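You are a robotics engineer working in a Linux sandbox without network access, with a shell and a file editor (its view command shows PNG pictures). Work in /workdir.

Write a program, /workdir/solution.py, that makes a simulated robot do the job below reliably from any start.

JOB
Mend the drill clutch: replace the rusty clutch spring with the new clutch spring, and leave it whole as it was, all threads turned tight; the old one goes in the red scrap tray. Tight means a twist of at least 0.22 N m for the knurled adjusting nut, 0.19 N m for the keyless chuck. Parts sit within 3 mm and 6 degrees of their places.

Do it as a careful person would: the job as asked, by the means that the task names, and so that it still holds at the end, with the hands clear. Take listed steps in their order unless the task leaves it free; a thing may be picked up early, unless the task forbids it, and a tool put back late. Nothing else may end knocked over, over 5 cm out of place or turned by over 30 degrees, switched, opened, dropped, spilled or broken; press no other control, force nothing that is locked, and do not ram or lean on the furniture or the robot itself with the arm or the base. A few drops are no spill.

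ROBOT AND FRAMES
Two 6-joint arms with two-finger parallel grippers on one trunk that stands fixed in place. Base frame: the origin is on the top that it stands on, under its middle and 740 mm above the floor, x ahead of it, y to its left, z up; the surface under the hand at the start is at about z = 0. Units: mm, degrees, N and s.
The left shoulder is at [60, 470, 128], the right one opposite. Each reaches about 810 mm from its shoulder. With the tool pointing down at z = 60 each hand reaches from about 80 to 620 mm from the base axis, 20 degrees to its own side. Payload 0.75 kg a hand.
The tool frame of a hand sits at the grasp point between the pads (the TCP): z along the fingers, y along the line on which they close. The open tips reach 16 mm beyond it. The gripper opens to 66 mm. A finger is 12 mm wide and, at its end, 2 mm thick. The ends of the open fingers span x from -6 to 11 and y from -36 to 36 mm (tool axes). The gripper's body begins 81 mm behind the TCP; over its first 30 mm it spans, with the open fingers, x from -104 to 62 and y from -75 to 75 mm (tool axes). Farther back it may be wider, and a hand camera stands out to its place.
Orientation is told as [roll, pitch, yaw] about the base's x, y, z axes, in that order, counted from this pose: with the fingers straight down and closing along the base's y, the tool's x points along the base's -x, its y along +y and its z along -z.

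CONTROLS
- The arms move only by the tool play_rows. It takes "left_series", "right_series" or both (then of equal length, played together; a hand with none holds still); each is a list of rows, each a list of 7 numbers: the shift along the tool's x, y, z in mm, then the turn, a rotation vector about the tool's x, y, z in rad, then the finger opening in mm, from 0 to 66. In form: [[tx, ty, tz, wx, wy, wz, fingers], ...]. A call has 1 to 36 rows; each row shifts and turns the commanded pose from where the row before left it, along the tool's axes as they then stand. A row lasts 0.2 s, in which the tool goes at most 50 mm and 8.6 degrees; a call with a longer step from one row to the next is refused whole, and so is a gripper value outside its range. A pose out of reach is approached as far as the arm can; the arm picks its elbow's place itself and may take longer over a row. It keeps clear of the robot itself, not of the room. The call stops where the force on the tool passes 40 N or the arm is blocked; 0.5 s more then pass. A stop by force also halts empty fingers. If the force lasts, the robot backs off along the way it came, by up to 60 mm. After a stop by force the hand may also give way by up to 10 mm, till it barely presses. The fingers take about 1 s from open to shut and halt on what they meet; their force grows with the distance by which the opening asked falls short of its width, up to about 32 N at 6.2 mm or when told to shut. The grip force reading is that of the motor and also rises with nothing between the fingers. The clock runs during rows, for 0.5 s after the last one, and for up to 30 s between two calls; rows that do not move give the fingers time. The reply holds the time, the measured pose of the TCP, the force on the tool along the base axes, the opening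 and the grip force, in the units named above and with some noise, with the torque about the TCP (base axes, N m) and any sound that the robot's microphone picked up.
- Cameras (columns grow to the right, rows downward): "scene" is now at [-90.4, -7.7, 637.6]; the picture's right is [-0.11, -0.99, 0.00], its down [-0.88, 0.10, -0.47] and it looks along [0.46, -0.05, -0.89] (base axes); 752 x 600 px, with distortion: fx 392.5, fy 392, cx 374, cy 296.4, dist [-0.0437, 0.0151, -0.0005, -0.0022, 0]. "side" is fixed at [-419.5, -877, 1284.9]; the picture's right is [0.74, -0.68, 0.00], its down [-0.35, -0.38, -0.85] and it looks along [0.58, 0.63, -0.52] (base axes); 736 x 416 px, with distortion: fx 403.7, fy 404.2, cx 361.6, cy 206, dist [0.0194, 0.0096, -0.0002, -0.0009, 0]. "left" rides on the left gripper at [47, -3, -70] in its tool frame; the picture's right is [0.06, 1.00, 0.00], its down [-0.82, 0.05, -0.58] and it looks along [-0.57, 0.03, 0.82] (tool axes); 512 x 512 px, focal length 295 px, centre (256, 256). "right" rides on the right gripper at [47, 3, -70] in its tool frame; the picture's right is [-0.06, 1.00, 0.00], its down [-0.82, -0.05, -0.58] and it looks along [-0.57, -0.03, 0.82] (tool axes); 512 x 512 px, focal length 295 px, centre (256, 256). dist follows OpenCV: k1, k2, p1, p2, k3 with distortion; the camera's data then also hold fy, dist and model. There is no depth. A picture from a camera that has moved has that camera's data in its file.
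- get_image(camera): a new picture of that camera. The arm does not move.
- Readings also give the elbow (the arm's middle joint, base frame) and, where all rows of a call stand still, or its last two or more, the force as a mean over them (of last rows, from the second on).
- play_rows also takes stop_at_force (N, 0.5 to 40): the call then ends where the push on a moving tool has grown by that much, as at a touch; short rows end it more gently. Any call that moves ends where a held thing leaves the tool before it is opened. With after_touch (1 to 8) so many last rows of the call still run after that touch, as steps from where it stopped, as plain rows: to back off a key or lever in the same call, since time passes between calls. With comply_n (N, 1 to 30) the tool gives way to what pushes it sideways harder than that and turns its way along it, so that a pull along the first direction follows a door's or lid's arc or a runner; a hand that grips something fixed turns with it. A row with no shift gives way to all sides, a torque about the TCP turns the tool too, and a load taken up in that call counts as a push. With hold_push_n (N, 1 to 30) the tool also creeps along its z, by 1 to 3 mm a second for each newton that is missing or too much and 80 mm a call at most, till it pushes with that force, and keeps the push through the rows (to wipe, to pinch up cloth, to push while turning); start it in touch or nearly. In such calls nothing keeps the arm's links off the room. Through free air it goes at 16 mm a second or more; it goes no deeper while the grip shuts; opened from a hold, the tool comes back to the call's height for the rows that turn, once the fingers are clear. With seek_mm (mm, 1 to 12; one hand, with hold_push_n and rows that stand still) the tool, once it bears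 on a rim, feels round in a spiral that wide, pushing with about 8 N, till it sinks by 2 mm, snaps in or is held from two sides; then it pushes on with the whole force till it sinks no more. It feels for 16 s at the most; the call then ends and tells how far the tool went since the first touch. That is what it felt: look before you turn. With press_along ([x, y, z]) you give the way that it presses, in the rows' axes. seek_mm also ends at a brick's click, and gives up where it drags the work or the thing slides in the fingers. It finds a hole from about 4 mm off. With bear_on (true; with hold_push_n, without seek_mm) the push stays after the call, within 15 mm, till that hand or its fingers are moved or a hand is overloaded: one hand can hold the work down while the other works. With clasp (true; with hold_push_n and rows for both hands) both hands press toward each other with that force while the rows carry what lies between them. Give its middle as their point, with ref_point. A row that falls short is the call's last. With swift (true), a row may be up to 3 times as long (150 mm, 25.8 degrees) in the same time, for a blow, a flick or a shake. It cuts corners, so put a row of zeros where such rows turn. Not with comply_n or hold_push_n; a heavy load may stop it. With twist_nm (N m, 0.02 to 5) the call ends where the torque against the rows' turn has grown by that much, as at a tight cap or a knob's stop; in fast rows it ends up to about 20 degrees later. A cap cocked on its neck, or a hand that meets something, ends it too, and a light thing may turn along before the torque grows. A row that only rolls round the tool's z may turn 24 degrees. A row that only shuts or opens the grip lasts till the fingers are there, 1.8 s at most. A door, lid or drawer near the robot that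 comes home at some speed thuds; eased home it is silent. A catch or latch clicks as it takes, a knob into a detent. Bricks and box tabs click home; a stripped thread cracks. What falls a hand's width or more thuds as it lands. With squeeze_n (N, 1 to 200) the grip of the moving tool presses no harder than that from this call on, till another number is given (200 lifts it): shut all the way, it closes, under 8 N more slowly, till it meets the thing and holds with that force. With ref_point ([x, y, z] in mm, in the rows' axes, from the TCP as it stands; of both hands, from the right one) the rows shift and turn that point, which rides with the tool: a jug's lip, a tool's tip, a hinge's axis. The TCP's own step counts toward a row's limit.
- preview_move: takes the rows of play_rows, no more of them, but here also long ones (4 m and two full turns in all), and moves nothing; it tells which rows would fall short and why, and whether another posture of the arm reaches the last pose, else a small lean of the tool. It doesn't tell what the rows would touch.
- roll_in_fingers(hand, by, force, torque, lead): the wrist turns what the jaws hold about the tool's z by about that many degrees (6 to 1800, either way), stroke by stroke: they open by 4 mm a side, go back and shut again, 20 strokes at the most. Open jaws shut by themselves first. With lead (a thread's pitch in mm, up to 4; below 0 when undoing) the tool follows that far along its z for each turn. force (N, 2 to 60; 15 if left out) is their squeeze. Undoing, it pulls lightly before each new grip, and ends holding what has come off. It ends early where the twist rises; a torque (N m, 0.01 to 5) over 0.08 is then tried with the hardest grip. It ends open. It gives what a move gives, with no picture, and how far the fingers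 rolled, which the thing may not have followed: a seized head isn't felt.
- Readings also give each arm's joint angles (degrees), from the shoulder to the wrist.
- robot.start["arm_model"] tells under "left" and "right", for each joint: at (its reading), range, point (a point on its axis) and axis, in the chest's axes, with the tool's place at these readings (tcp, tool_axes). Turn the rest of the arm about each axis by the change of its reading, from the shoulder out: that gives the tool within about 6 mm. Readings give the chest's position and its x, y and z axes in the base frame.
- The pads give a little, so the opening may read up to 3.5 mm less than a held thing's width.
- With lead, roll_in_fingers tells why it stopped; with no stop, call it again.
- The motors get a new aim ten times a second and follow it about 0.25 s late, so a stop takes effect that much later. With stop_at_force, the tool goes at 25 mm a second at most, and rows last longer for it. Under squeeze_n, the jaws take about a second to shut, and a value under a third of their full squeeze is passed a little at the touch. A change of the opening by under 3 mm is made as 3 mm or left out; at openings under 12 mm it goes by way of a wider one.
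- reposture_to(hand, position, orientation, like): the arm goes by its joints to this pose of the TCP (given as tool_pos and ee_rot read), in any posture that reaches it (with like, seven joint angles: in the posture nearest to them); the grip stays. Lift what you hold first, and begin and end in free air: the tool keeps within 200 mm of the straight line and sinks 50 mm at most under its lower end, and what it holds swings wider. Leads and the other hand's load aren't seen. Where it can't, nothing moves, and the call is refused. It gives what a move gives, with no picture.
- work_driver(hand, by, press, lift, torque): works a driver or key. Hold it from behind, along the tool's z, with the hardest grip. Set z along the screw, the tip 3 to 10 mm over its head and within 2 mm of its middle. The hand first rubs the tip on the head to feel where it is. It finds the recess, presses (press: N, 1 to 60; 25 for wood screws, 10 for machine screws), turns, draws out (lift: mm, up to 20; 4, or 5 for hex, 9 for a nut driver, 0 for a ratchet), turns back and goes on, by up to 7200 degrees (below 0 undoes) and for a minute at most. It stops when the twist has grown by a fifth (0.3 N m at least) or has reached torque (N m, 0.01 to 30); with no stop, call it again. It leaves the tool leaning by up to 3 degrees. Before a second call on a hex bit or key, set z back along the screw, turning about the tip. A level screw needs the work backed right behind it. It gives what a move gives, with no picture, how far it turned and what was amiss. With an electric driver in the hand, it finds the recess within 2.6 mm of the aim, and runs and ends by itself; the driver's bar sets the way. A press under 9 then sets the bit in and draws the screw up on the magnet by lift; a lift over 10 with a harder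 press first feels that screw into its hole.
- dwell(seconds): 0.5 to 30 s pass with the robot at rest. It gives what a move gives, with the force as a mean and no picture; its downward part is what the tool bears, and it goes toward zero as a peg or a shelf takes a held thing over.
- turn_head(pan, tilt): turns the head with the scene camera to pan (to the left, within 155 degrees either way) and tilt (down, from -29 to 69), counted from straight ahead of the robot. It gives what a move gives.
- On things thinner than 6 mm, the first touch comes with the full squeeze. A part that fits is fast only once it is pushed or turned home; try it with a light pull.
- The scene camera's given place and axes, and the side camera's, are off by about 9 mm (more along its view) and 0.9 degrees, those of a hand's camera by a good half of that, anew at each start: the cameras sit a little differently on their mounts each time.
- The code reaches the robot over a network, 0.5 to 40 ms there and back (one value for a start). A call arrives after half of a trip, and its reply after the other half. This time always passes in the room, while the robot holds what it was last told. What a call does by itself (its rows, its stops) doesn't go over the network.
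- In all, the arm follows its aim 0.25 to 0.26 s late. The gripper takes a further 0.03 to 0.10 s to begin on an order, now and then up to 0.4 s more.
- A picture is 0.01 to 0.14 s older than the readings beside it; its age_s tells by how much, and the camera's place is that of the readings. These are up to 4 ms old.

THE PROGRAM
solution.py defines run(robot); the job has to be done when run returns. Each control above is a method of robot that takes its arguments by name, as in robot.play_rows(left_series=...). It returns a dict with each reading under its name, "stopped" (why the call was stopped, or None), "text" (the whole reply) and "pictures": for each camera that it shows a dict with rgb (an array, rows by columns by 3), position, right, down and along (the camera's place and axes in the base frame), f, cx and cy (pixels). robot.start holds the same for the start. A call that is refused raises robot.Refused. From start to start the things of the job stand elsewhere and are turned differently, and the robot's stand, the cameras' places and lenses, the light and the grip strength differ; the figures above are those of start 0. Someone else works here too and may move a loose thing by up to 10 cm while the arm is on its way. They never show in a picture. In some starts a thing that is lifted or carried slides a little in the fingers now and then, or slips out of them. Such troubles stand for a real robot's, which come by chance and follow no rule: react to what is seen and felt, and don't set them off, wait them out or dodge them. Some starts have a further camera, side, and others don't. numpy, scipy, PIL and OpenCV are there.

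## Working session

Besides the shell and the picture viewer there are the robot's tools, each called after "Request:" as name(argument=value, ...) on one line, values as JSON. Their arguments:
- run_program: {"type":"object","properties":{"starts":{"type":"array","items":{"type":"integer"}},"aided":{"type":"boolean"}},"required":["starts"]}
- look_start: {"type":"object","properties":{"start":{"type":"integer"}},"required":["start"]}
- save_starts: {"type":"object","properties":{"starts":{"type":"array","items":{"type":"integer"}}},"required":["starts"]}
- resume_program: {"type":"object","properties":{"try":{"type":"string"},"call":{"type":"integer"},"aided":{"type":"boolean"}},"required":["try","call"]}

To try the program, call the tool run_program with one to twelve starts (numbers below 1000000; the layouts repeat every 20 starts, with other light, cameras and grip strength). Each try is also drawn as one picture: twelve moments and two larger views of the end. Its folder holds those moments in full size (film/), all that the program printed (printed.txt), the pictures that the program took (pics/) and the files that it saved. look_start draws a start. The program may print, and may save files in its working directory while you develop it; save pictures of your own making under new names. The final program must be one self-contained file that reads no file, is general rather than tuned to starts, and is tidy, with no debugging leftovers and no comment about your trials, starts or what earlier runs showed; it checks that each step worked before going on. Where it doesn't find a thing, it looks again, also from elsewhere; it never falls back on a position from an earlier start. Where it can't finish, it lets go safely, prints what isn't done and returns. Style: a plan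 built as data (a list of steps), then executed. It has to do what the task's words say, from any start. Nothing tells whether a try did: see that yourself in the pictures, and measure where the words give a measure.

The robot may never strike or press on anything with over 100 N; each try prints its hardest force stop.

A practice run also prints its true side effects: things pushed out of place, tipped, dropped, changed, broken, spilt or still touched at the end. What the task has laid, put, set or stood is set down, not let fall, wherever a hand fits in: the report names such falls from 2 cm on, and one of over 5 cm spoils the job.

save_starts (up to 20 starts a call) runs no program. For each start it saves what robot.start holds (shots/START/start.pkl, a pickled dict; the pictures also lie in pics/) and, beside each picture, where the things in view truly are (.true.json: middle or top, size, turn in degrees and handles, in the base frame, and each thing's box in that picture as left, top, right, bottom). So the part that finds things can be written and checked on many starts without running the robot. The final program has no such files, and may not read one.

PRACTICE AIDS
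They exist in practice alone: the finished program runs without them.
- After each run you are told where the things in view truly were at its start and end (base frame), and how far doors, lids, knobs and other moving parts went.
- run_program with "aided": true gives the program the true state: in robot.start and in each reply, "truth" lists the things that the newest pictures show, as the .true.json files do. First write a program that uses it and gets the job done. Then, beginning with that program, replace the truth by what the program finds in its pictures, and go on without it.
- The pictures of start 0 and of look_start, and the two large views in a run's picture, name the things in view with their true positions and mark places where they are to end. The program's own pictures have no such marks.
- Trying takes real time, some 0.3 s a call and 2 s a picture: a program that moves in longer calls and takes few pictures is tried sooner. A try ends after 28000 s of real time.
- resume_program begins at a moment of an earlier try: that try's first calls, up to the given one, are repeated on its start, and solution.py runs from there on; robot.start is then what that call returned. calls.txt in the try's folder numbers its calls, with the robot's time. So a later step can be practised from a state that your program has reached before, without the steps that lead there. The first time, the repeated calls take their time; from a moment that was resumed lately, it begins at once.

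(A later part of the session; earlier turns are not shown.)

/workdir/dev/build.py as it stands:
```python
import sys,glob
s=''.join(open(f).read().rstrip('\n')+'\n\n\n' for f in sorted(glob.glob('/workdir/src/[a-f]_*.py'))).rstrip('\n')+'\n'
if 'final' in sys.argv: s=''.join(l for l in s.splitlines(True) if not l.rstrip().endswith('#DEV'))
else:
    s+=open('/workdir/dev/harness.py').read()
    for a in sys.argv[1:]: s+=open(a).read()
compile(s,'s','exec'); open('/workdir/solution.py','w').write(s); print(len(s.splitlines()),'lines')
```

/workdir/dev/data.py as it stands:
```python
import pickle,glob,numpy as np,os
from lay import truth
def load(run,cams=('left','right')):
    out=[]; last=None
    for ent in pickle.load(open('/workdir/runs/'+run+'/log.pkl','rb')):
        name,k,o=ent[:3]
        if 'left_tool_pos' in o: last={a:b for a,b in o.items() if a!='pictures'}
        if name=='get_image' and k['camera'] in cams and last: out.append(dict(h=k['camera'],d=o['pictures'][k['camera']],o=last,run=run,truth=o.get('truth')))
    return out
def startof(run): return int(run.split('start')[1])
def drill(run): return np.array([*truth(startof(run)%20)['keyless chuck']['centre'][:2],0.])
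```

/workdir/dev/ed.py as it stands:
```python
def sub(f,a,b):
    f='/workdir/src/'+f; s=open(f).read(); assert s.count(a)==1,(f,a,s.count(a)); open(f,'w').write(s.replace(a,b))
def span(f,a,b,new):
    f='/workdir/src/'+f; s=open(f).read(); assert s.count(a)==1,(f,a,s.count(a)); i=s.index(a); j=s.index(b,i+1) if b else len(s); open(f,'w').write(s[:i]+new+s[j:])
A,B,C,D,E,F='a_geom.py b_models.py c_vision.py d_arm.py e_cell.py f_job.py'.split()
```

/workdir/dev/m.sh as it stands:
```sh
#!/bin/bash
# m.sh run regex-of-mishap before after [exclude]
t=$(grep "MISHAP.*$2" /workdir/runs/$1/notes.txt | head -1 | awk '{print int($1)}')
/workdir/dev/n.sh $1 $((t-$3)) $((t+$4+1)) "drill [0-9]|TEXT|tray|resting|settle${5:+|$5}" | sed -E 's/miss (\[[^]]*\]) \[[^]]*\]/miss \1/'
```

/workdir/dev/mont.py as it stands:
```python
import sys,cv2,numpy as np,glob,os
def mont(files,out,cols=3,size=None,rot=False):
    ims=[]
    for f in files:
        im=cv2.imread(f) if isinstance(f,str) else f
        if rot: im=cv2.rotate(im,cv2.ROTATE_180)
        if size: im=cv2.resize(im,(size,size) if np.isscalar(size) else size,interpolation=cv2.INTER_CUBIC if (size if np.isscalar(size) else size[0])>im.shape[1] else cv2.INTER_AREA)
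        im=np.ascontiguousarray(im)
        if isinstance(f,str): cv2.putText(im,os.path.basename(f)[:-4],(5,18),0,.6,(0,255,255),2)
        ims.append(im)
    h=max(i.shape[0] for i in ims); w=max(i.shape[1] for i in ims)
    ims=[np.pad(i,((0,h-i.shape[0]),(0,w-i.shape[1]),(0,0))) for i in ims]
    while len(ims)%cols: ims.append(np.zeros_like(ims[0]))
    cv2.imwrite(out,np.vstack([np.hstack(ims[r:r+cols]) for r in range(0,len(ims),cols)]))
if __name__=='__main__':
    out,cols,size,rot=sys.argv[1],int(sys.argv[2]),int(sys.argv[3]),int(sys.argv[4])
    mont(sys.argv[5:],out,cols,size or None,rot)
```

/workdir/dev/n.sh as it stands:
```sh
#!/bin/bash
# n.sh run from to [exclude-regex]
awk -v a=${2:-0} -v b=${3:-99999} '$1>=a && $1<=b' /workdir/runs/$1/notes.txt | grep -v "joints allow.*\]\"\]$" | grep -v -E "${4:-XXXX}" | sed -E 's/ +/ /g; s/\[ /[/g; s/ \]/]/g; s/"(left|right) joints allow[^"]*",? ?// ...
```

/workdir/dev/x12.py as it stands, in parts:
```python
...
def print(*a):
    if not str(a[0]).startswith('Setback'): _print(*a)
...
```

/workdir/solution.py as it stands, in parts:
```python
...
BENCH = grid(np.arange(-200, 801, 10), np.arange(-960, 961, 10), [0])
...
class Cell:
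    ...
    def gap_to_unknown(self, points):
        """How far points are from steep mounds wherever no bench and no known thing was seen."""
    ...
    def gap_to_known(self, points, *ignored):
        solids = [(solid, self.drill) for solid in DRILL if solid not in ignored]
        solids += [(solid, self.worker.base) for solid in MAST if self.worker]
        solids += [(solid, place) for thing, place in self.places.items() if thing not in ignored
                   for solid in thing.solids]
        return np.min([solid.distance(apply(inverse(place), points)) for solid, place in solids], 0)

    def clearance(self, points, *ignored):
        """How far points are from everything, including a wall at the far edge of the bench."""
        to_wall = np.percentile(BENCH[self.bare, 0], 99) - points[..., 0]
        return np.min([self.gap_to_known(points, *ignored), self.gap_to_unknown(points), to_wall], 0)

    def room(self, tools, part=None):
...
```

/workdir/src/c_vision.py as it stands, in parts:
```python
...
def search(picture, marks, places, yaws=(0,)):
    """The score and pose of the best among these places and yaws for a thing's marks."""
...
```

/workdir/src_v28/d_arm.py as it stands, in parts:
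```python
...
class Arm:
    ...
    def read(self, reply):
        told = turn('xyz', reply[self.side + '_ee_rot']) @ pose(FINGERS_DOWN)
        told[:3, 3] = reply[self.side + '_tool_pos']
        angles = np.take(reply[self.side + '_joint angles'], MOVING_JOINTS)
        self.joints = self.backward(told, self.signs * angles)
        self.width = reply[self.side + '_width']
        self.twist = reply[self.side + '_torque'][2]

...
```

```bash
cd /workdir && cat dev/x12.py; cat dev/ph.py; cat dev/lib.py | head -60; df -h /workdir | tail -1; du -sh runs
```

```text
def _drop(cell, part, count):
    rng = np.random.default_rng(int(abs(cell.axis(0)[0] * 1000)) + 7 * count + len(part.name))
    def carry_and_drop(cell):
        arm = fetch(cell, part)
        for _ in range(200):
            if count % 2: spot = apply(cell.places[TRAYS[rng.integers(2)]], rng.uniform(-75, 75, 3) * [1, 1, 0])
            else: spot = apply(turn('z', rng.uniform(0, 360)), [rng.uniform(80, 200), 0, 0]) + cell.axis(0)
            T = arm.carry_pose(arm.upright(at_height(spot, cell.top + 12), rng.uniform(-30, 30)))
            if arm.can_take(T) and cell.room([T], part)[0] > 1.5 and apart(spot, cell.axis(0)) > 70: break
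        cell.travel(arm, T)
        arm.fingers(WIDE_OPEN); cell.call('dwell', seconds=2); note('DROP', part.name, spot)
        recover(cell)
    perform(cell, carry_and_drop)
    t = _ST['clock']; n = sum('MISHAP' in l for l in _N)
    try: perform(cell, park, part); ok = 'ok'
    except Failure as f: ok = 'FAILED'
    note('RESULT', part.name, ok, round(_ST['clock'] - t), sum('MISHAP' in l for l in _N) - n)
    if ok != 'ok':
        _print(part.name, count, 'FAILED'); recover(cell)
        if cell.holder(part): raise Failure('stuck')
        cell.places.pop(part, None)
    return ok == 'ok'
_print = print
def print(*a):
    if not str(a[0]).startswith('Setback'): _print(*a)
def drops(cell, part, n):
    for count in range(n):
        if not _drop(cell, part, count): break
PLAN[:] = [PLAN[0], PLAN[1], ('drop chuck', drops, CHUCK, 3), ('drop collar', drops, COLLAR, 3), PLAN[4], ('drop nut', drops, NUT, 4), ('drop rusty', drops, OLD_SPRING, 3), PLAN[-1]]
def drops(cell, part, n):
    for count in range(n):
        if not _drop(cell, part, 2 * count): break
_perform = perform
def perform(cell, step, *a):
    global ATTEMPTS
    ATTEMPTS = 5
    return _perform(cell, step, *a)
PLAN[:] = [PLAN[0], PLAN[1], ('drop chuck', drops, CHUCK, 3), ('drop collar', drops, COLLAR, 1), PLAN[4], ('drop nut', drops, NUT, 3), PLAN[-1]]
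from lib import *
import re
ims=[]
for a in sys.argv[2:]:
    if 'start' in a: R=Run(a); L=open('/workdir/runs/%s/notes.txt'%a).read(); continue
    p=int(a); pic=R.picture(p); m=re.findall(r' p%d +found (.*?) (\d\.\d+) \[([^]]*)\] (\S+) (\S+)'%p,L); sets=[]; c=(256,256)
    if m:
        n,s,mid,f,b=m[-1]; part=PARTS[n]; place=shift(*map(float,mid.split()))@turn('yz',[float(f),float(b)])@shift(*-part.middle)
        uv=pic.project(apply(inverse(pic.pose)@place,part.body.outline(apply(inverse(place),pic.pose[:3,3]),0.02)[0])); sets=[(uv,(255,0,255))]; c=np.clip(uv.mean(0),130,382)
    im=np.ascontiguousarray(overlay(pic,sets,k=1.5,crop=(c,195)) if m else cv2.resize(overlay(pic,[]),(390,390))); cv2.putText(im,R.name[9:]+':'+a+' '+(m[-1][1] if m else ''),(5,18),0,.6,(0,255,255),2); ims.append(im)
mont(ims,'/tmp/a.png',int(sys.argv[1]))
import sys,pickle,glob,os,time
import numpy as np
np.set_printoptions(precision=2,suppress=True,linewidth=200)
for _f in sorted(glob.glob('/workdir/src/[a-f]_*.py')): exec(compile(open(_f).read(),_f,'exec'))
VERB=False
def note(*a):
    if VERB: print('   ',*[x for x in a if not callable(x)])
from mont import mont
from lay import truth
from data import load
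def start(s): return pickle.load(open('/workdir/shots/%d/start.pkl'%s,'rb'))
class FakeCell:
    def __init__(s,st):
        class R: start=st
        s.robot=R; s.drill=None
    def picture(s,side): return Picture(s.data)
def overlay(pic,sets,k=1,rot=True,crop=None):
    im=cv2.resize((255*np.clip(pic.rgb[:,:,::-1]/255,0,1)**.75).astype(np.uint8),None,fx=k,fy=k,interpolation=cv2.INTER_CUBIC)
    for uv,col in sets:
        for p in uv: cv2.circle(im,tuple(int(v) for v in np.round((p+.5)*k-.5)),1,col,-1)
    if crop is not None:
        c,r=crop; im=cv2.getRectSubPix(im,(2*r,2*r),tuple(float(v*k) for v in c))
    return cv2.rotate(im,cv2.ROTATE_180) if rot else im
def rims(pic,part,T):
    P=np.vstack([circle(r,z,48) for r,z in part.rims]); P=P[~part.body.hides(inverse(T)[:3,3],P,-.7)]
    return pic.project(apply(T,P))
class Run:
    def __init__(s,name):
        s.name=name; d=pickle.load(open('/workdir/runs/%s/log.pkl'%name,'rb')); s.start,s.log,s.show=d[:3]; s.poses=d[3] if len(d)>3 else {}; s.bare=d[4] if len(d)>4 else None
        s.pics=[(i,o['pictures'][k['camera']]) for i,(n,k,o) in enumerate(s.log) if n=='get_image']
    def data(s,p):
        d=dict(s.pics[p][1]); d['rgb']=cv2.imdecode(d['rgb'],1); return d
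    def truth(s,p): return {t['name']:t for t in s.log[s.pics[p][0]][2].get('truth',[])}
    def picture(s,p):
        pic=Picture(s.data(p)); m=s.poses.get(p)
        if m:
            pic.pose=m['pose']; view=inverse(m['mount'])
            pic.blockers=[(FINGER_BODY, view@np.diag([1,k,1,1])@shift(y=m['width']/2)) for k in(1,-1)]
        return pic
PARTS={p.name:p for p in(CHUCK,COLLAR,NUT,OLD_SPRING,NEW_SPRING)}
/dev/vda        252G   16G   66G  20% /
14G	runs
```

```bash
cd /workdir && python3 - <<'EOF'
import glob,re,numpy as np
v=[]
for f in glob.glob('runs/05[1-7]_*/notes.txt'):
    L=open(f).read().splitlines()
    for i,l in enumerate(L):
        m=re.search(r'move (left|right) \d+ \[([^]]*)\] miss \[([^]]*)\]',l)
        if m:
            p=np.array(m.group(2).split(),float); e=np.array(m.group(3).split(),float)
            nx=[x for x in L[i+1:i+12] if 'TRUTH' not in x and 'drill' not in x and 'TEXT' not in x and 'finger fix' not in x]
            if p[2]<45 and len(nx)>1 and ' match ' in nx[0] and ' settle ' in nx[1]: v.append((e[2],f,l[:14]))
a=np.array([x[0] for x in v]); print(len(a),np.percentile(a,[0,1,10,50,90,99,100])); print(sorted(v)[-8:])
EOF
```

```text
305 [-4.    -3.556 -1.2   -0.2    0.6    1.792 12.1  ]
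[(np.float64(1.4), 'runs/051_start1022/notes.txt', ' 344.4 c215 p4'), (np.float64(1.5), 'runs/051_start1023/notes.txt', ' 332.1 c213 p4'), (np.float64(1.5), 'runs/057_start19/notes.txt', ' 443.4 c216 p5'), (np.float64(1.6), 'runs/057_start2/notes.txt', ' 271.7 c158 p4'), (np.float64(1.8), 'runs/057_start9/notes.txt', ' 637.1 c300 p8'), (np.float64(4.3), 'runs/057_start19/notes.txt', ' 561.4 c309 p8'), (np.float64(10.5), 'runs/057_start5/notes.txt', ' 740.6 c462 p1'), (np.float64(12.1), 'runs/057_start5/notes.txt', ' 707.9 c439 p1')]
```

Request:
run_program(starts=[1044,1045,1046,1047,1048,1049,1050,1051,1052,1053])

```text
start 1044: the program ran to its end; ended at 671 s after 494 calls; force stops 0; side effects: none; picture: runs/058_start1044/film.png
truly, at the start (base frame, mm): clutch spring middle [240.0, 191.0, 12.0], turned -65.0 degrees; clutch collar middle [280.0, 0.0, 154.0], turned -90.0 degrees; keyless chuck middle [280.0, 0.0, 206.0], turned -90.0 degrees; red scrap tray top [290.0, -200.0, 4.0], turned -90.0 degrees; leaflet middle [482.0, 367.0, 133.0], turned -91.0 degrees; scrap tray middle [290.0, -200.0, 13.0], turned -90.0 degrees; spares tray middle [240.0, 191.0, 6.0], turned -65.0 degrees
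truly, at the end (base frame, mm): clutch spring middle [280.0, 1.0, 148.0], turned -75.0 degrees; knurled adjusting nut middle [280.0, 0.0, 162.0], turned 151.0 degrees; clutch collar middle [280.0, 0.0, 154.0], turned -93.0 degrees; keyless chuck middle [280.0, 0.0, 206.0], turned -114.0 degrees; rusty clutch spring middle [289.0, -200.0, 12.0], turned -106.0 degrees; red scrap tray top [290.0, -200.0, 4.0], turned -90.0 degrees; leaflet middle [482.0, 367.0, 133.0], turned -91.0 degrees; scrap tray middle [290.0, -200.0, 13.0], turned -90.0 degrees; spares tray middle [240.0, 191.0, 6.0], turned -65.0 degrees
Setback: the fingers missed the rusty spring.
The new spring is in, the drill is whole and tight, and the old spring is scrapped.
clock 671.4 calls 494 pics 74 cpu 30 MB 267

start 1045: the program ran to its end; ended at 618 s after 419 calls; force stops 0; side effects: none; picture: runs/058_start1045/film.png
truly, at the start (base frame, mm): clutch spring middle [246.0, 335.0, 12.0], turned -105.0 degrees; clutch collar middle [180.0, 100.0, 154.0], turned -90.0 degrees; keyless chuck middle [180.0, 100.0, 206.0], turned -90.0 degrees; red scrap tray top [190.0, -100.0, 4.0], turned -90.0 degrees; leaflet middle [458.0, 399.0, 133.0], turned -95.0 degrees; spares tray middle [246.0, 335.0, 6.0], turned -105.0 degrees
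truly, at the end (base frame, mm): clutch spring middle [179.0, 101.0, 148.0], turned -171.0 degrees; clutch collar middle [180.0, 100.0, 154.0], turned -94.0 degrees; keyless chuck middle [180.0, 100.0, 206.0], turned 68.0 degrees; rusty clutch spring middle [191.0, -103.0, 12.0], turned -94.0 degrees; red scrap tray top [190.0, -100.0, 4.0], turned -90.0 degrees; leaflet middle [458.0, 399.0, 133.0], turned -95.0 degrees; spares tray middle [246.0, 335.0, 6.0], turned -105.0 degrees
The new spring is in, the drill is whole and tight, and the old spring is scrapped.
clock 617.9 calls 419 pics 79 cpu 31 MB 270

start 1046: the program ran to its end; ended at 607 s after 415 calls; force stops 0; side effects: none; picture: runs/058_start1046/film.png
truly, at the start (base frame, mm): clutch spring middle [128.0, 177.0, 12.0], turned -117.0 degrees; clutch collar middle [130.0, -50.0, 154.0], turned -90.0 degrees; keyless chuck middle [130.0, -50.0, 206.0], turned -90.0 degrees; red scrap tray top [140.0, -250.0, 4.0], turned -90.0 degrees; leaflet middle [408.0, 240.0, 133.0], turned -106.0 degrees; scrap tray middle [140.0, -250.0, 13.0], turned -90.0 degrees
truly, at the end (base frame, mm): clutch spring middle [131.0, -50.0, 148.0], turned -153.0 degrees; clutch collar middle [130.0, -50.0, 154.0], turned -90.0 degrees; keyless chuck middle [130.0, -50.0, 206.0], turned 67.0 degrees; rusty clutch spring middle [140.0, -251.0, 12.0], turned -100.0 degrees; red scrap tray top [140.0, -250.0, 4.0], turned -90.0 degrees; leaflet middle [408.0, 240.0, 133.0], turned -106.0 degrees; scrap tray middle [140.0, -250.0, 13.0], turned -90.0 degrees
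The new spring is in, the drill is whole and tight, and the old spring is scrapped.
clock 606.6 calls 415 pics 79 cpu 33 MB 274

start 1047: the program ran to its end; ended at 623 s after 428 calls; force stops 0; side effects: none; picture: runs/058_start1047/film.png
truly, at the start (base frame, mm): clutch spring middle [275.0, 213.0, 12.0], turned -60.0 degrees; clutch collar middle [180.0, 50.0, 154.0], turned -90.0 degrees; keyless chuck middle [180.0, 50.0, 206.0], turned -90.0 degrees; red scrap tray top [190.0, -150.0, 4.0], turned -90.0 degrees; spares tray middle [275.0, 213.0, 6.0], turned -60.0 degrees; leaflet middle [511.0, 344.0, 133.0], turned -101.0 degrees
truly, at the end (base frame, mm): clutch spring middle [180.0, 51.0, 148.0], turned -85.0 degrees; clutch collar middle [180.0, 50.0, 154.0], turned -91.0 degrees; keyless chuck middle [180.0, 50.0, 206.0], turned 72.0 degrees; rusty clutch spring middle [190.0, -148.0, 12.0], turned -99.0 degrees; red scrap tray top [190.0, -150.0, 4.0], turned -90.0 degrees; leaflet middle [511.0, 344.0, 133.0], turned -101.0 degrees; spares tray middle [275.0, 213.0, 6.0], turned -60.0 degrees
Setback: the left arm was stopped: stopped in row 4 (left hand): the held thing left the tool; the commanded pose is now the measured one.
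The new spring is in, the drill is whole and tight, and the old spring is scrapped.
clock 623.2 calls 428 pics 76 cpu 30 MB 256

start 1048: the program ran to its end; ended at 603 s after 409 calls; force stops 0; side effects: none; picture: runs/058_start1048/film.png
truly, at the start (base frame, mm): clutch spring middle [407.0, 96.0, 12.0], turned -115.0 degrees; clutch collar middle [280.0, -100.0, 154.0], turned -90.0 degrees; keyless chuck middle [280.0, -100.0, 206.0], turned -90.0 degrees; red scrap tray top [290.0, -300.0, 4.0], turned -90.0 degrees; scrap tray middle [290.0, -300.0, 13.0], turned -90.0 degrees
truly, at the end (base frame, mm): clutch spring middle [280.0, -99.0, 148.0], turned -137.0 degrees; knurled adjusting nut middle [280.0, -100.0, 162.0], turned -86.0 degrees; clutch collar middle [280.0, -100.0, 154.0], turned -90.0 degrees; keyless chuck middle [280.0, -100.0, 206.0], turned 68.0 degrees; rusty clutch spring middle [288.0, -301.0, 12.0], turned -113.0 degrees; red scrap tray top [290.0, -300.0, 4.0], turned -90.0 degrees; scrap tray middle [290.0, -300.0, 13.0], turned -90.0 degrees
The new spring is in, the drill is whole and tight, and the old spring is scrapped.
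clock 603.2 calls 409 pics 73 cpu 31 MB 248

start 1049: the program ran to its end; ended at 611 s after 418 calls; force stops 0; side effects: none; picture: runs/058_start1049/film.png
truly, at the start (base frame, mm): clutch spring middle [151.0, 64.0, 12.0], turned -75.0 degrees; clutch collar middle [180.0, -100.0, 154.0], turned -90.0 degrees; keyless chuck middle [180.0, -100.0, 206.0], turned -90.0 degrees; red scrap tray top [190.0, -300.0, 4.0], turned -90.0 degrees; leaflet middle [412.0, 230.0, 133.0], turned -87.0 degrees; scrap tray middle [190.0, -300.0, 13.0], turned -90.0 degrees
truly, at the end (base frame, mm): clutch spring middle [180.0, -101.0, 148.0], turned -39.0 degrees; clutch collar middle [180.0, -100.0, 154.0], turned -89.0 degrees; keyless chuck middle [180.0, -100.0, 206.0], turned 53.0 degrees; rusty clutch spring middle [188.0, -300.0, 12.0], turned -110.0 degrees; red scrap tray top [190.0, -300.0, 4.0], turned -90.0 degrees; leaflet middle [412.0, 230.0, 133.0], turned -87.0 degrees; scrap tray middle [190.0, -300.0, 13.0], turned -90.0 degrees
The new spring is in, the drill is whole and tight, and the old spring is scrapped.
clock 610.8 calls 418 pics 75 cpu 31 MB 271

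start 1050: the program ran to its end; ended at 608 s after 415 calls; force stops 0; side effects: none; picture: runs/058_start1050/film.png
truly, at the start (base frame, mm): clutch spring middle [330.0, 254.0, 12.0], turned -68.0 degrees; clutch collar middle [230.0, 50.0, 154.0], turned -90.0 degrees; keyless chuck middle [230.0, 50.0, 206.0], turned -90.0 degrees; red scrap tray top [240.0, -150.0, 4.0], turned -90.0 degrees; spares tray middle [330.0, 254.0, 6.0], turned -68.0 degrees; leaflet middle [585.0, 335.0, 133.0], turned -79.0 degrees
truly, at the end (base frame, mm): clutch spring middle [231.0, 50.0, 148.0], turned -145.0 degrees; clutch collar middle [230.0, 50.0, 154.0], turned -90.0 degrees; keyless chuck middle [230.0, 50.0, 206.0], turned 68.0 degrees; rusty clutch spring middle [240.0, -153.0, 12.0], turned -100.0 degrees; red scrap tray top [240.0, -150.0, 4.0], turned -90.0 degrees; spares tray middle [330.0, 254.0, 6.0], turned -68.0 degrees; leaflet middle [585.0, 335.0, 133.0], turned -79.0 degrees
The new spring is in, the drill is whole and tight, and the old spring is scrapped.
clock 608.0 calls 415 pics 73 cpu 31 MB 265

start 1051: the program ran to its end; ended at 621 s after 416 calls; force stops 0; side effects: none; picture: runs/058_start1051/film.png
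truly, at the start (base frame, mm): clutch spring middle [202.0, 289.0, 12.0], turned -97.0 degrees; clutch collar middle [180.0, 100.0, 154.0], turned -90.0 degrees; keyless chuck middle [180.0, 100.0, 206.0], turned -90.0 degrees; red scrap tray top [190.0, -100.0, 4.0], turned -90.0 degrees; leaflet middle [459.0, 392.0, 133.0], turned -94.0 degrees; spares tray middle [202.0, 289.0, 6.0], turned -97.0 degrees
truly, at the end (base frame, mm): clutch spring middle [180.0, 101.0, 148.0], turned -133.0 degrees; clutch collar middle [180.0, 100.0, 154.0], turned -92.0 degrees; keyless chuck middle [180.0, 100.0, 206.0], turned 38.0 degrees; rusty clutch spring middle [190.0, -98.0, 12.0], turned -91.0 degrees; red scrap tray top [190.0, -100.0, 4.0], turned -90.0 degrees; leaflet middle [459.0, 392.0, 133.0], turned -94.0 degrees; spares tray middle [202.0, 289.0, 6.0], turned -97.0 degrees
The new spring is in, the drill is whole and tight, and the old spring is scrapped.
clock 620.8 calls 416 pics 73 cpu 30 MB 266

start 1052: the program ran to its end; ended at 619 s after 418 calls; force stops 0; side effects: none; picture: runs/058_start1052/film.png
truly, at the start (base frame, mm): clutch spring middle [336.0, 266.0, 12.0], turned -58.0 degrees; clutch collar middle [280.0, 50.0, 154.0], turned -90.0 degrees; keyless chuck middle [280.0, 50.0, 206.0], turned -90.0 degrees; red scrap tray top [290.0, -150.0, 4.0], turned -90.0 degrees; spares tray middle [336.0, 266.0, 6.0], turned -58.0 degrees; leaflet middle [603.0, 349.0, 133.0], turned -82.0 degrees
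truly, at the end (base frame, mm): clutch spring middle [280.0, 51.0, 148.0], turned -129.0 degrees; clutch collar middle [280.0, 50.0, 154.0], turned -90.0 degrees; keyless chuck middle [280.0, 50.0, 206.0], turned 54.0 degrees; rusty clutch spring middle [289.0, -151.0, 12.0], turned -103.0 degrees; red scrap tray top [290.0, -150.0, 4.0], turned -90.0 degrees; spares tray middle [336.0, 266.0, 6.0], turned -58.0 degrees; leaflet middle [603.0, 349.0, 133.0], turned -82.0 degrees
The new spring is in, the drill is whole and tight, and the old spring is scrapped.
clock 618.8 calls 418 pics 73 cpu 31 MB 266

start 1053: the program ran to its end; ended at 674 s after 466 calls; force stops 0; side effects: none; picture: runs/058_start1053/film.png
truly, at the start (base frame, mm): clutch spring middle [202.0, 156.0, 12.0], turned -93.0 degrees; clutch collar middle [280.0, 0.0, 154.0], turned -90.0 degrees; keyless chuck middle [280.0, 0.0, 206.0], turned -90.0 degrees; red scrap tray top [290.0, -200.0, 4.0], turned -90.0 degrees; leaflet middle [499.0, 336.0, 133.0], turned -100.0 degrees; scrap tray middle [290.0, -200.0, 13.0], turned -90.0 degrees
truly, at the end (base frame, mm): clutch spring middle [281.0, 0.0, 148.0], turned -139.0 degrees; knurled adjusting nut middle [280.0, 0.0, 162.0], turned -88.0 degrees; clutch collar middle [280.0, 0.0, 154.0], turned -91.0 degrees; keyless chuck middle [280.0, 0.0, 206.0], turned 55.0 degrees; rusty clutch spring middle [289.0, -202.0, 12.0], turned -105.0 degrees; red scrap tray top [290.0, -200.0, 4.0], turned -90.0 degrees; leaflet middle [499.0, 336.0, 133.0], turned -100.0 degrees; scrap tray middle [290.0, -200.0, 13.0], turned -90.0 degrees
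Setback: the adjusting nut slid in the fingers.
Setback: the collar is no longer where it was.
The new spring is in, the drill is whole and tight, and the old spring is scrapped.
clock 673.8 calls 466 pics 81 cpu 32 MB 274
```

```bash
cd /workdir && dev/m.sh 058_start1044 "missed" 25 45 | head -70; echo; dev/m.sh 058_start1053 "slid" 12 30 | head -50
```

```text
 234.5 c141 p25 fingers 0 38.60 [285. 2. 163.4]
 235.6 c142 p25 roll right 31.80 31.40 [283.8 -1.1 168.1] [-0.2 0.2 -0.2 -0. 0.2 0.4] w 38.60 T -0.03
 236.6 c143 p25 move right 2 [284.2 -0.7 178.7] miss [0.6 0.4 -1.3]
 237.9 c144 p25 move right 4 [284.3 -1.1 193.1] miss [0.6 -0. -1.9]
 237.9 c145 p26 hold? 0.63
 237.9 c145 p26 hold? 0.63
 237.9 c145 p26 hold adjusting nut 0.63 [3. 0. 13.4] change [0.4 0. -2.] -0.73
 237.9 c145 p26 ===== set the nut aside
 237.9 c145 p26 roomiest right 2.01 5.09 [452.5 -238.4 -2.7] roll 0.00 lean -0.54 fall 0.00
 242.9 c146 p26 move right 18 [450. -241. 43.9] miss [-0. -1. -1.1]
 242.9 c147 p27 hold? 0.65
 242.9 c147 p27 hold? 0.65
 242.9 c147 p27 hold adjusting nut 0.65 [3.2 0. 13.1] change [-0.2 0. 0.3] -0.06
 244.6 c148 p27 move right 4 [449.7 -240. 8.8] miss [-0.3 -0. -1.2]
 245.5 c149 p27 move right 2 [448.5 -241. 1.4] miss [-1.5 -1. 0.4]
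 247.5 c151 p27 fingers 59.60 59.40 [451.3 -239. -1.1]
 248.9 c152 p27 move right 4 [452.3 -238.6 31.4] miss [1. 0.4 0.5]
 248.9 c153 p28 match adjusting nut 0.65 [448.2 -241.5 0.] [447.7 -241.6 -0.]
 249.9 c154 p28 fingers 52 51.50 [452.4 -238.4 32.9]
 253.9 c155 p28 move right 17 [282.5 2.6 197.1] miss [-2.4 1. 0.1]
 256.5 c158 p29 move right 6 [285. 1.1 144.3] miss [0.2 -0.5 1.3]
 256.5 c159 p30 match rusty spring 0.44 [283.7 -1.1 140.] [283.9 -0.7 141.2]
 259.1 c161 p30 fingers 0 37.00 [285.2 2.1 137.5]
 259.1 c161 p30 MISHAP the fingers missed the rusty spring
 260.2 c162 p30 fingers 66.00 65.70 [282.7 2.6 138.]
 262.1 c163 p30 fingers 52 50.80 [283.4 1.7 137.5]
 262.8 c164 p30 move right 1 [286. 1.8 144.4] miss [1.2 0.2 1.4]
 262.8 c165 p31 match rusty spring 0.46 [283.7 -1.1 140.] [284.1 -0.9 141.2]
 265.6 c167 p31 fingers 0 31.00 [284.7 1. 143.]
 268.3 c168 p31 move right 11 [283.3 -1.3 194.3] miss [-0.3 -0.2 -0.7]
 268.3 c169 p32 hold? 0.46
 268.3 c169 p32 hold? 0.46
 268.3 c169 p32 hold rusty spring 0.46 [2.2 0.3 19.1] change [0.1 0.3 -0.2] -0.00
 270.5 c170 p32 move right 7 [316.2 -180.1 199.9] miss [1.1 -1.1 0.1]
 270.5 c171 p33 roomiest right 0.00 4.16 [297.8 -200.5 7.1] roll 0.00 lean -0.06 fall 0.00
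 272.6 c172 p33 move right 7 [296.6 -202.7 73.5] miss [0.3 -0.6 -0.5]
 272.6 c173 p34 hold? 0.48
 272.6 c173 p34 hold? 0.47
 272.6 c173 p34 hold rusty spring 0.48 [2. 0.1 19.5] change [0.2 0.1 -0.3] 0.00
 274.2 c174 p34 move right 4 [294.3 -202.8 38.6] miss [-0.5 -0.6 -0.4]
 274.2 c175 p35 hold? 0.47
 274.2 c175 p35 hold? 0.47
 274.2 c175 p35 hold rusty spring 0.47 [1.9 0. 19.5] change [0.1 0. -0.] 0.00
 275.7 c176 p35 move right 4 [294.2 -201.8 11.3] miss [-0.6 -1.1 -0.7]
 277.0 c177 p35 move right 4 [293.7 -202.2 3.8] miss [-1.1 -1.5 0.8]
 278.9 c179 p35 fingers 52 51.80 [294.8 -200.5 7.5]
 280.2 c180 p35 move right 4 [295.7 -200.4 43.3] miss [0.9 0.1 0.8]
 280.2 c181 p36 match rusty spring 0.56 [293.9 -202. 4.] [293.7 -202. 4.]
 280.2 c181 p36 ===== put the new spring on
 284.7 c182 p36 move right 19 [312.8 -470. 310.] miss [-1.3 0.2 -0.]
 288.1 c183 p36 move left 14 [211.1 236.8 201.9] miss [0.7 1.3 -1.1]
 288.1 c184 p37 finger fix [75, 46, 43, 53, 45, 28, 91]
 288.1 c184 p37 spot new spring 1.00 [243. 189.5 2.]
 288.1 c184 p37 deep new spring 0.34 1.84
 288.1 c184 p37 found new spring 1.84 [241.5 189.5 11.5] 0.00 0.00
 288.1 c184 p37 roomiest left 3.35 2.75 [243.1 187. 7.] roll 0.00 lean -0.00 fall 0.00
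 291.6 c185 p37 move left 10 [243.2 188.1 43.8] miss [0.1 1.1 -0.2]
 291.6 c186 p38 finger fix [75, 46, 43, 53, 45, 28, 91, 97]
 291.6 c186 p38 spot new spring 1.00 [241.5 189.5 2.]
 291.6 c186 p38 deep new spring 0.52 1.75
 291.6 c186 p38 found new spring 1.75 [241.5 189.5 11.5] 0.00 0.00
 293.0 c187 p38 fingers 52 52.10 [244.1 187.9 40.7]
 293.7 c189 p39 match new spring 0.62 [241.5 189.5 4.] [242.1 188.8 4.]
 294.8 c190 p39 move left 2 [242.8 186.8 8.6] miss [-0.9 0.6 -0.4]
 294.8 c191 p40 match new spring 0.60 [242.1 188.8 4.] [242.1 188.7 2.4]
 297.7 c193 p40 fingers 0 31.00 [245.6 184.7 5.3]
 299.0 c194 p40 move left 4 [242.8 189. 27.8] miss [0.1 -0.1 0.4]
 299.0 c195 p41 hold? 0.58
 299.0 c195 p41 hold? 0.61
 299.0 c195 p41 hold new spring 0.58 [5.1 -0.3 20.] change [0.2 -0.3 -1.1] 0.00

 246.8 c147 p25 fingers 0 38.50 [286.1 -2.1 163.3]
 247.9 c148 p25 roll right 27.29 26.70 [284.7 -5.3 169.6] [-0.2 0.2 0. 0. -0. 0.6] w 38.60 T -0.03
 248.9 c149 p25 move right 2 [284.7 -5.7 179.7] miss [0. -0.5 -0.3]
 250.3 c150 p25 move right 4 [284.8 -5.1 193.7] miss [0.1 0.1 -1.3]
 250.3 c151 p26 hold? 0.48
 250.3 c151 p26 hold? 0.65
 250.3 c151 p26 hold adjusting nut 0.65 [2.3 0.2 25.] change [1.1 0.2 -13.7] -1.62
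 251.5 c153 p27 hold? 0.64
 251.5 c153 p27 hold? 0.64
 251.5 c153 p27 hold adjusting nut 0.64 [1.8 0. 25.5] change [0.5 0. -0.6] -0.67
 253.9 c155 p27 move right 4 [284.2 -5.8 173.4] miss [-0.6 -0.6 -0.6]
 255.7 c157 p27 move right 2 [284.9 -5. 165.9] miss [0.2 0.2 -0.1]
 256.4 c158 p27 move right 1 [284.8 -5. 165.9] miss [0.1 0.2 -0.1]
 258.3 c160 p27 fingers 59.60 59.60 [284.5 -4.1 172.9]
 258.3 c161 p28 match adjusting nut 0.63 [284.7 -5.2 168.] [285.1 -5.3 167.3]
 258.3 c161 p28 MISHAP the adjusting nut slid in the fingers
 259.5 c162 p28 fingers 66.00 65.70 [284. -3.7 173.]
 260.2 c163 p28 fingers 59.60 59.60 [284.1 -3.8 173.1]
 262.0 c164 p28 move right 6 [285.6 -5.3 164.2] miss [0.5 -1. 1.7]
 262.0 c165 p29 match adjusting nut 0.64 [284.7 -5.2 168.] [285. -5.6 167.5]
 265.3 c167 p29 roll right -160.00 -159.70 [284.7 -5. 161.8] [0. -0.1 0.1 -0. 0. -0.3] w 59.60 T -0.01
 267.7 c169 p29 fingers 0 38.60 [285.2 -6.4 163.5]
 271.7 c170 p29 roll right 160.19 160.00 [283.9 -5.4 164.7] [-0.1 0.1 0.2 -0. -0.1 0.2] w 38.60 T 0.01
 272.6 c171 p29 fingers 59.60 59.60 [284.4 -5.7 164.7]
 275.0 c172 p29 roll right 0 0.30 [284.1 -6.6 165.1] [-0.1 0.3 -0.1 0.1 -0.1 -0.3] w 59.60 T -0.01
 275.7 c173 p29 move right 1 [285.7 -3. 161.3] miss [-0.2 -0.5 -1.2]
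 275.7 c174 p30 match adjusting nut 0.64 [284.7 -5.2 168.] [284.7 -5. 167.]
 279.4 c178 p30 fingers 0 39.10 [285.8 -2.9 162.1]
 280.5 c179 p30 roll right 27.30 26.90 [285. -5. 168.] [-0.1 0.1 -0.2 0.1 0.1 0.4] w 39.10 T -0.03
 281.9 c180 p30 move right 4 [284.5 -5.8 177.9] miss [-0.2 -0.6 -2.1]
 283.2 c181 p30 move right 4 [284.7 -5.8 193.5] miss [-0. -0.7 -1.5]
 283.2 c182 p31 hold? 0.62
 283.2 c182 p31 hold? 0.63
 283.2 c182 p31 hold adjusting nut 0.62 [1.7 0. 11.2] change [0.8 0. -1.] -1.36
 283.2 c182 p31 ===== set the nut aside
 283.2 c182 p31 roomiest right 0.35 7.41 [391.5 -570.4 -4.9] roll 0.00 lean -1.48 fall 0.00
```

```bash
cd /workdir && W=220 dev/n.sh 058_start1044 253 260 "drill [0-9]"; echo; dev/m.sh 058_start1047 "left the tool" 8 30 | head -40
```

```text
 253.9 c155 p28 move right 17 [282.5 2.6 197.1] miss [-2.4 1. 0.1] [-0.3 -0.2 0.4 0. -0.3 0.2]
 254.8 c157 p29 settle right [285.2 1.1 197.3] miss [0.3 -0.5 0.3] [0.1 0.3 -0.5 0. 0.4 -0.2] trim [0. 0. 0.]
 256.5 c158 p29 move right 6 [285. 1.1 144.3] miss [0.2 -0.5 1.3] [-0. 0.1 0.1 0.1 -0.2 -0.1]
 256.5 c159 p30 match rusty spring 0.44 [283.7 -1.1 140.] [283.9 -0.7 141.2]
 257.4 c160 p30 settle right [284.5 1.8 141.7] miss [-0.4 0.2 -1.3] [-0. -0.1 -0.1 -0.1 0.1 0.3] trim [0. 0. 0.]
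 259.1 c161 p30 fingers 0 37.00 [285.2 2.1 137.5]
 259.1 c161 p30 MISHAP the fingers missed the rusty spring

 234.2 c142 p24 roll left 0 0.50 [193.9 51.5 161.5] [-0. -0.2 0.1 0.1 -0.3 -0.5] w 59.70 T -0.03
 235.1 c143 p24 move left 1 [195.8 46.3 162.1] miss [0.5 -0.9 -0.4]
 235.1 c144 p25 match adjusting nut 0.64 [194.4 50.1 168.] [194.4 50.1 167.]
 237.6 c146 p25 fingers 0 38.60 [195.2 47.8 163.1]
 238.7 c147 p25 roll left 32.78 32.70 [193.9 49.6 168.1] [-0.1 0.2 -0.1 -0. -0. 0.1] w 38.60 T 0.02
 239.6 c148 p25 move left 2 [194.2 50.8 179.8] miss [-0.2 0.7 -0.2]
 241.5 c149 p25 move left 4 [193.6 49.6 194.6] miss [-0.8 -0.4 -0.4] stopped in row 4 (left hand): the held thing left the tool; the commanded pose is
 241.5 c149 p25 MISHAP the left arm was stopped: stopped in row 4 (left hand): the held thing left the tool; the commanded pose is now the measured one
 243.1 c150 p25 fingers 59.60 59.40 [195.5 48. 189.8]
 243.1 c151 p26 match adjusting nut 0.63 [194.4 50.1 168.] [194.5 49.9 166.3]
 244.1 c152 p26 fingers 66.00 66.10 [195.5 48.1 189.8]
 245.0 c153 p26 fingers 59.60 60.00 [195.5 48. 189.8]
 247.6 c155 p26 move left 7 [195.7 48.6 162.4] miss [1. -0.5 -0.1]
 247.6 c156 p27 match adjusting nut 0.63 [194.4 50.1 168.] [194.4 49.5 166.6]
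 250.8 c158 p27 roll left -160.00 -159.70 [194.8 50.1 162.9] [-0. -0. 0.1 0.1 -0.1 -0.3] w 60.00 T -0.03
 253.2 c160 p27 fingers 0 38.60 [193.2 51.5 163.1]
 257.1 c161 p27 roll left 159.99 159.60 [194.3 49.3 165.] [0. 0.2 0.2 0. 0.2 0.4] w 38.60 T 0.05
 258.0 c162 p27 fingers 59.60 59.40 [193.5 50.6 164.8]
 260.4 c163 p27 roll left 0 0.20 [193.9 50.6 164.8] [0. 0.2 0.1 0. -0.1 -0.2] w 59.40 T 0.00
 261.1 c164 p27 move left 1 [194.9 48.2 162.5] miss [-0.5 1. -0.]
 261.1 c165 p28 match adjusting nut 0.62 [194.4 50.1 168.] [194.3 49.8 167.]
 264.3 c168 p28 fingers 0 38.90 [194.8 47.1 162.8]
 265.5 c169 p28 roll left 32.77 32.30 [194.5 49.4 168.1] [-0.1 -0.1 0.2 0.1 -0.2 0.5] w 38.90 T -0.01
 266.4 c170 p28 move left 2 [194. 50.5 180.8] miss [-0.4 0.5 0.8]
 267.8 c171 p28 move left 4 [193.8 49.4 195.2] miss [-0.6 -0.6 0.2]
 267.8 c172 p29 hold? 0.64
 267.8 c172 p29 hold? 0.64
 267.8 c172 p29 hold adjusting nut 0.64 [2.3 -0. 12.2] change [0.6 -0. -1.4] -1.40
 267.8 c172 p29 ===== set the nut aside
 267.8 c172 p29 roomiest left 3.91 7.11 [332. 601. -3.8] roll 0.00 lean -1.49 fall 0.00
```

View /workdir/runs/058_start1047/film.png

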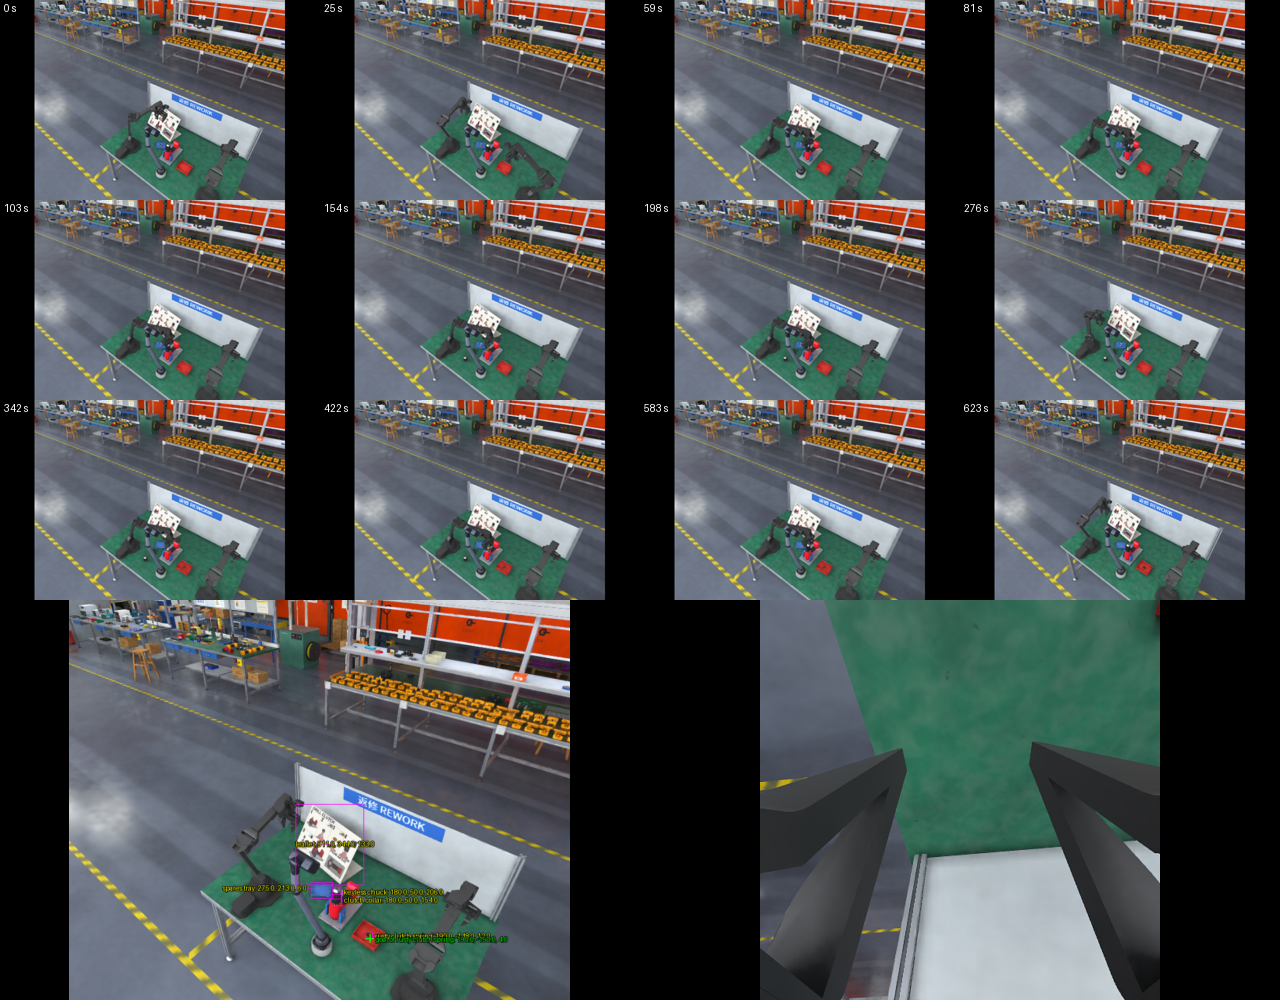

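```bash
cd /workdir && cp -r src src_v29 && python3 dev/build.py final && python3 dev/names.py long; grep -n "note(\|DEV\|show(" solution.py; awk 'length>100' solution.py
```

```text
1935 lines
undefined {'part', 'self'} unused {'run'}
unused attrs {'__post_init__', '__init__'}
unknown attrs set()
long [1139]
        return np.min([self.gap_to_known(points, *ignored), self.gap_to_unknown(points), to_wall], 0)
```

```bash
cd /workdir && cat > dev/e81.py <<'EOF'
from ed import *
sub(E,"""        to_wall = np.percentile(BENCH[self.bare, 0], 99) - points[..., 0]
        return np.min([self.gap_to_known(points, *ignored), self.gap_to_unknown(points), to_wall], 0)
""","""        wall = np.percentile(BENCH[self.bare, 0], 99) - points[..., 0]
        return np.min([self.gap_to_known(points, *ignored), self.gap_to_unknown(points), wall], 0)
""")
EOF
cd dev && python3 e81.py && cd .. && python3 dev/build.py final && python3 dev/names.py long && cp solution.py final_v1.py
```

```text
1935 lines
undefined {'self', 'part'} unused {'run'}
unused attrs {'__init__', '__post_init__'}
unknown attrs set()
long []
```

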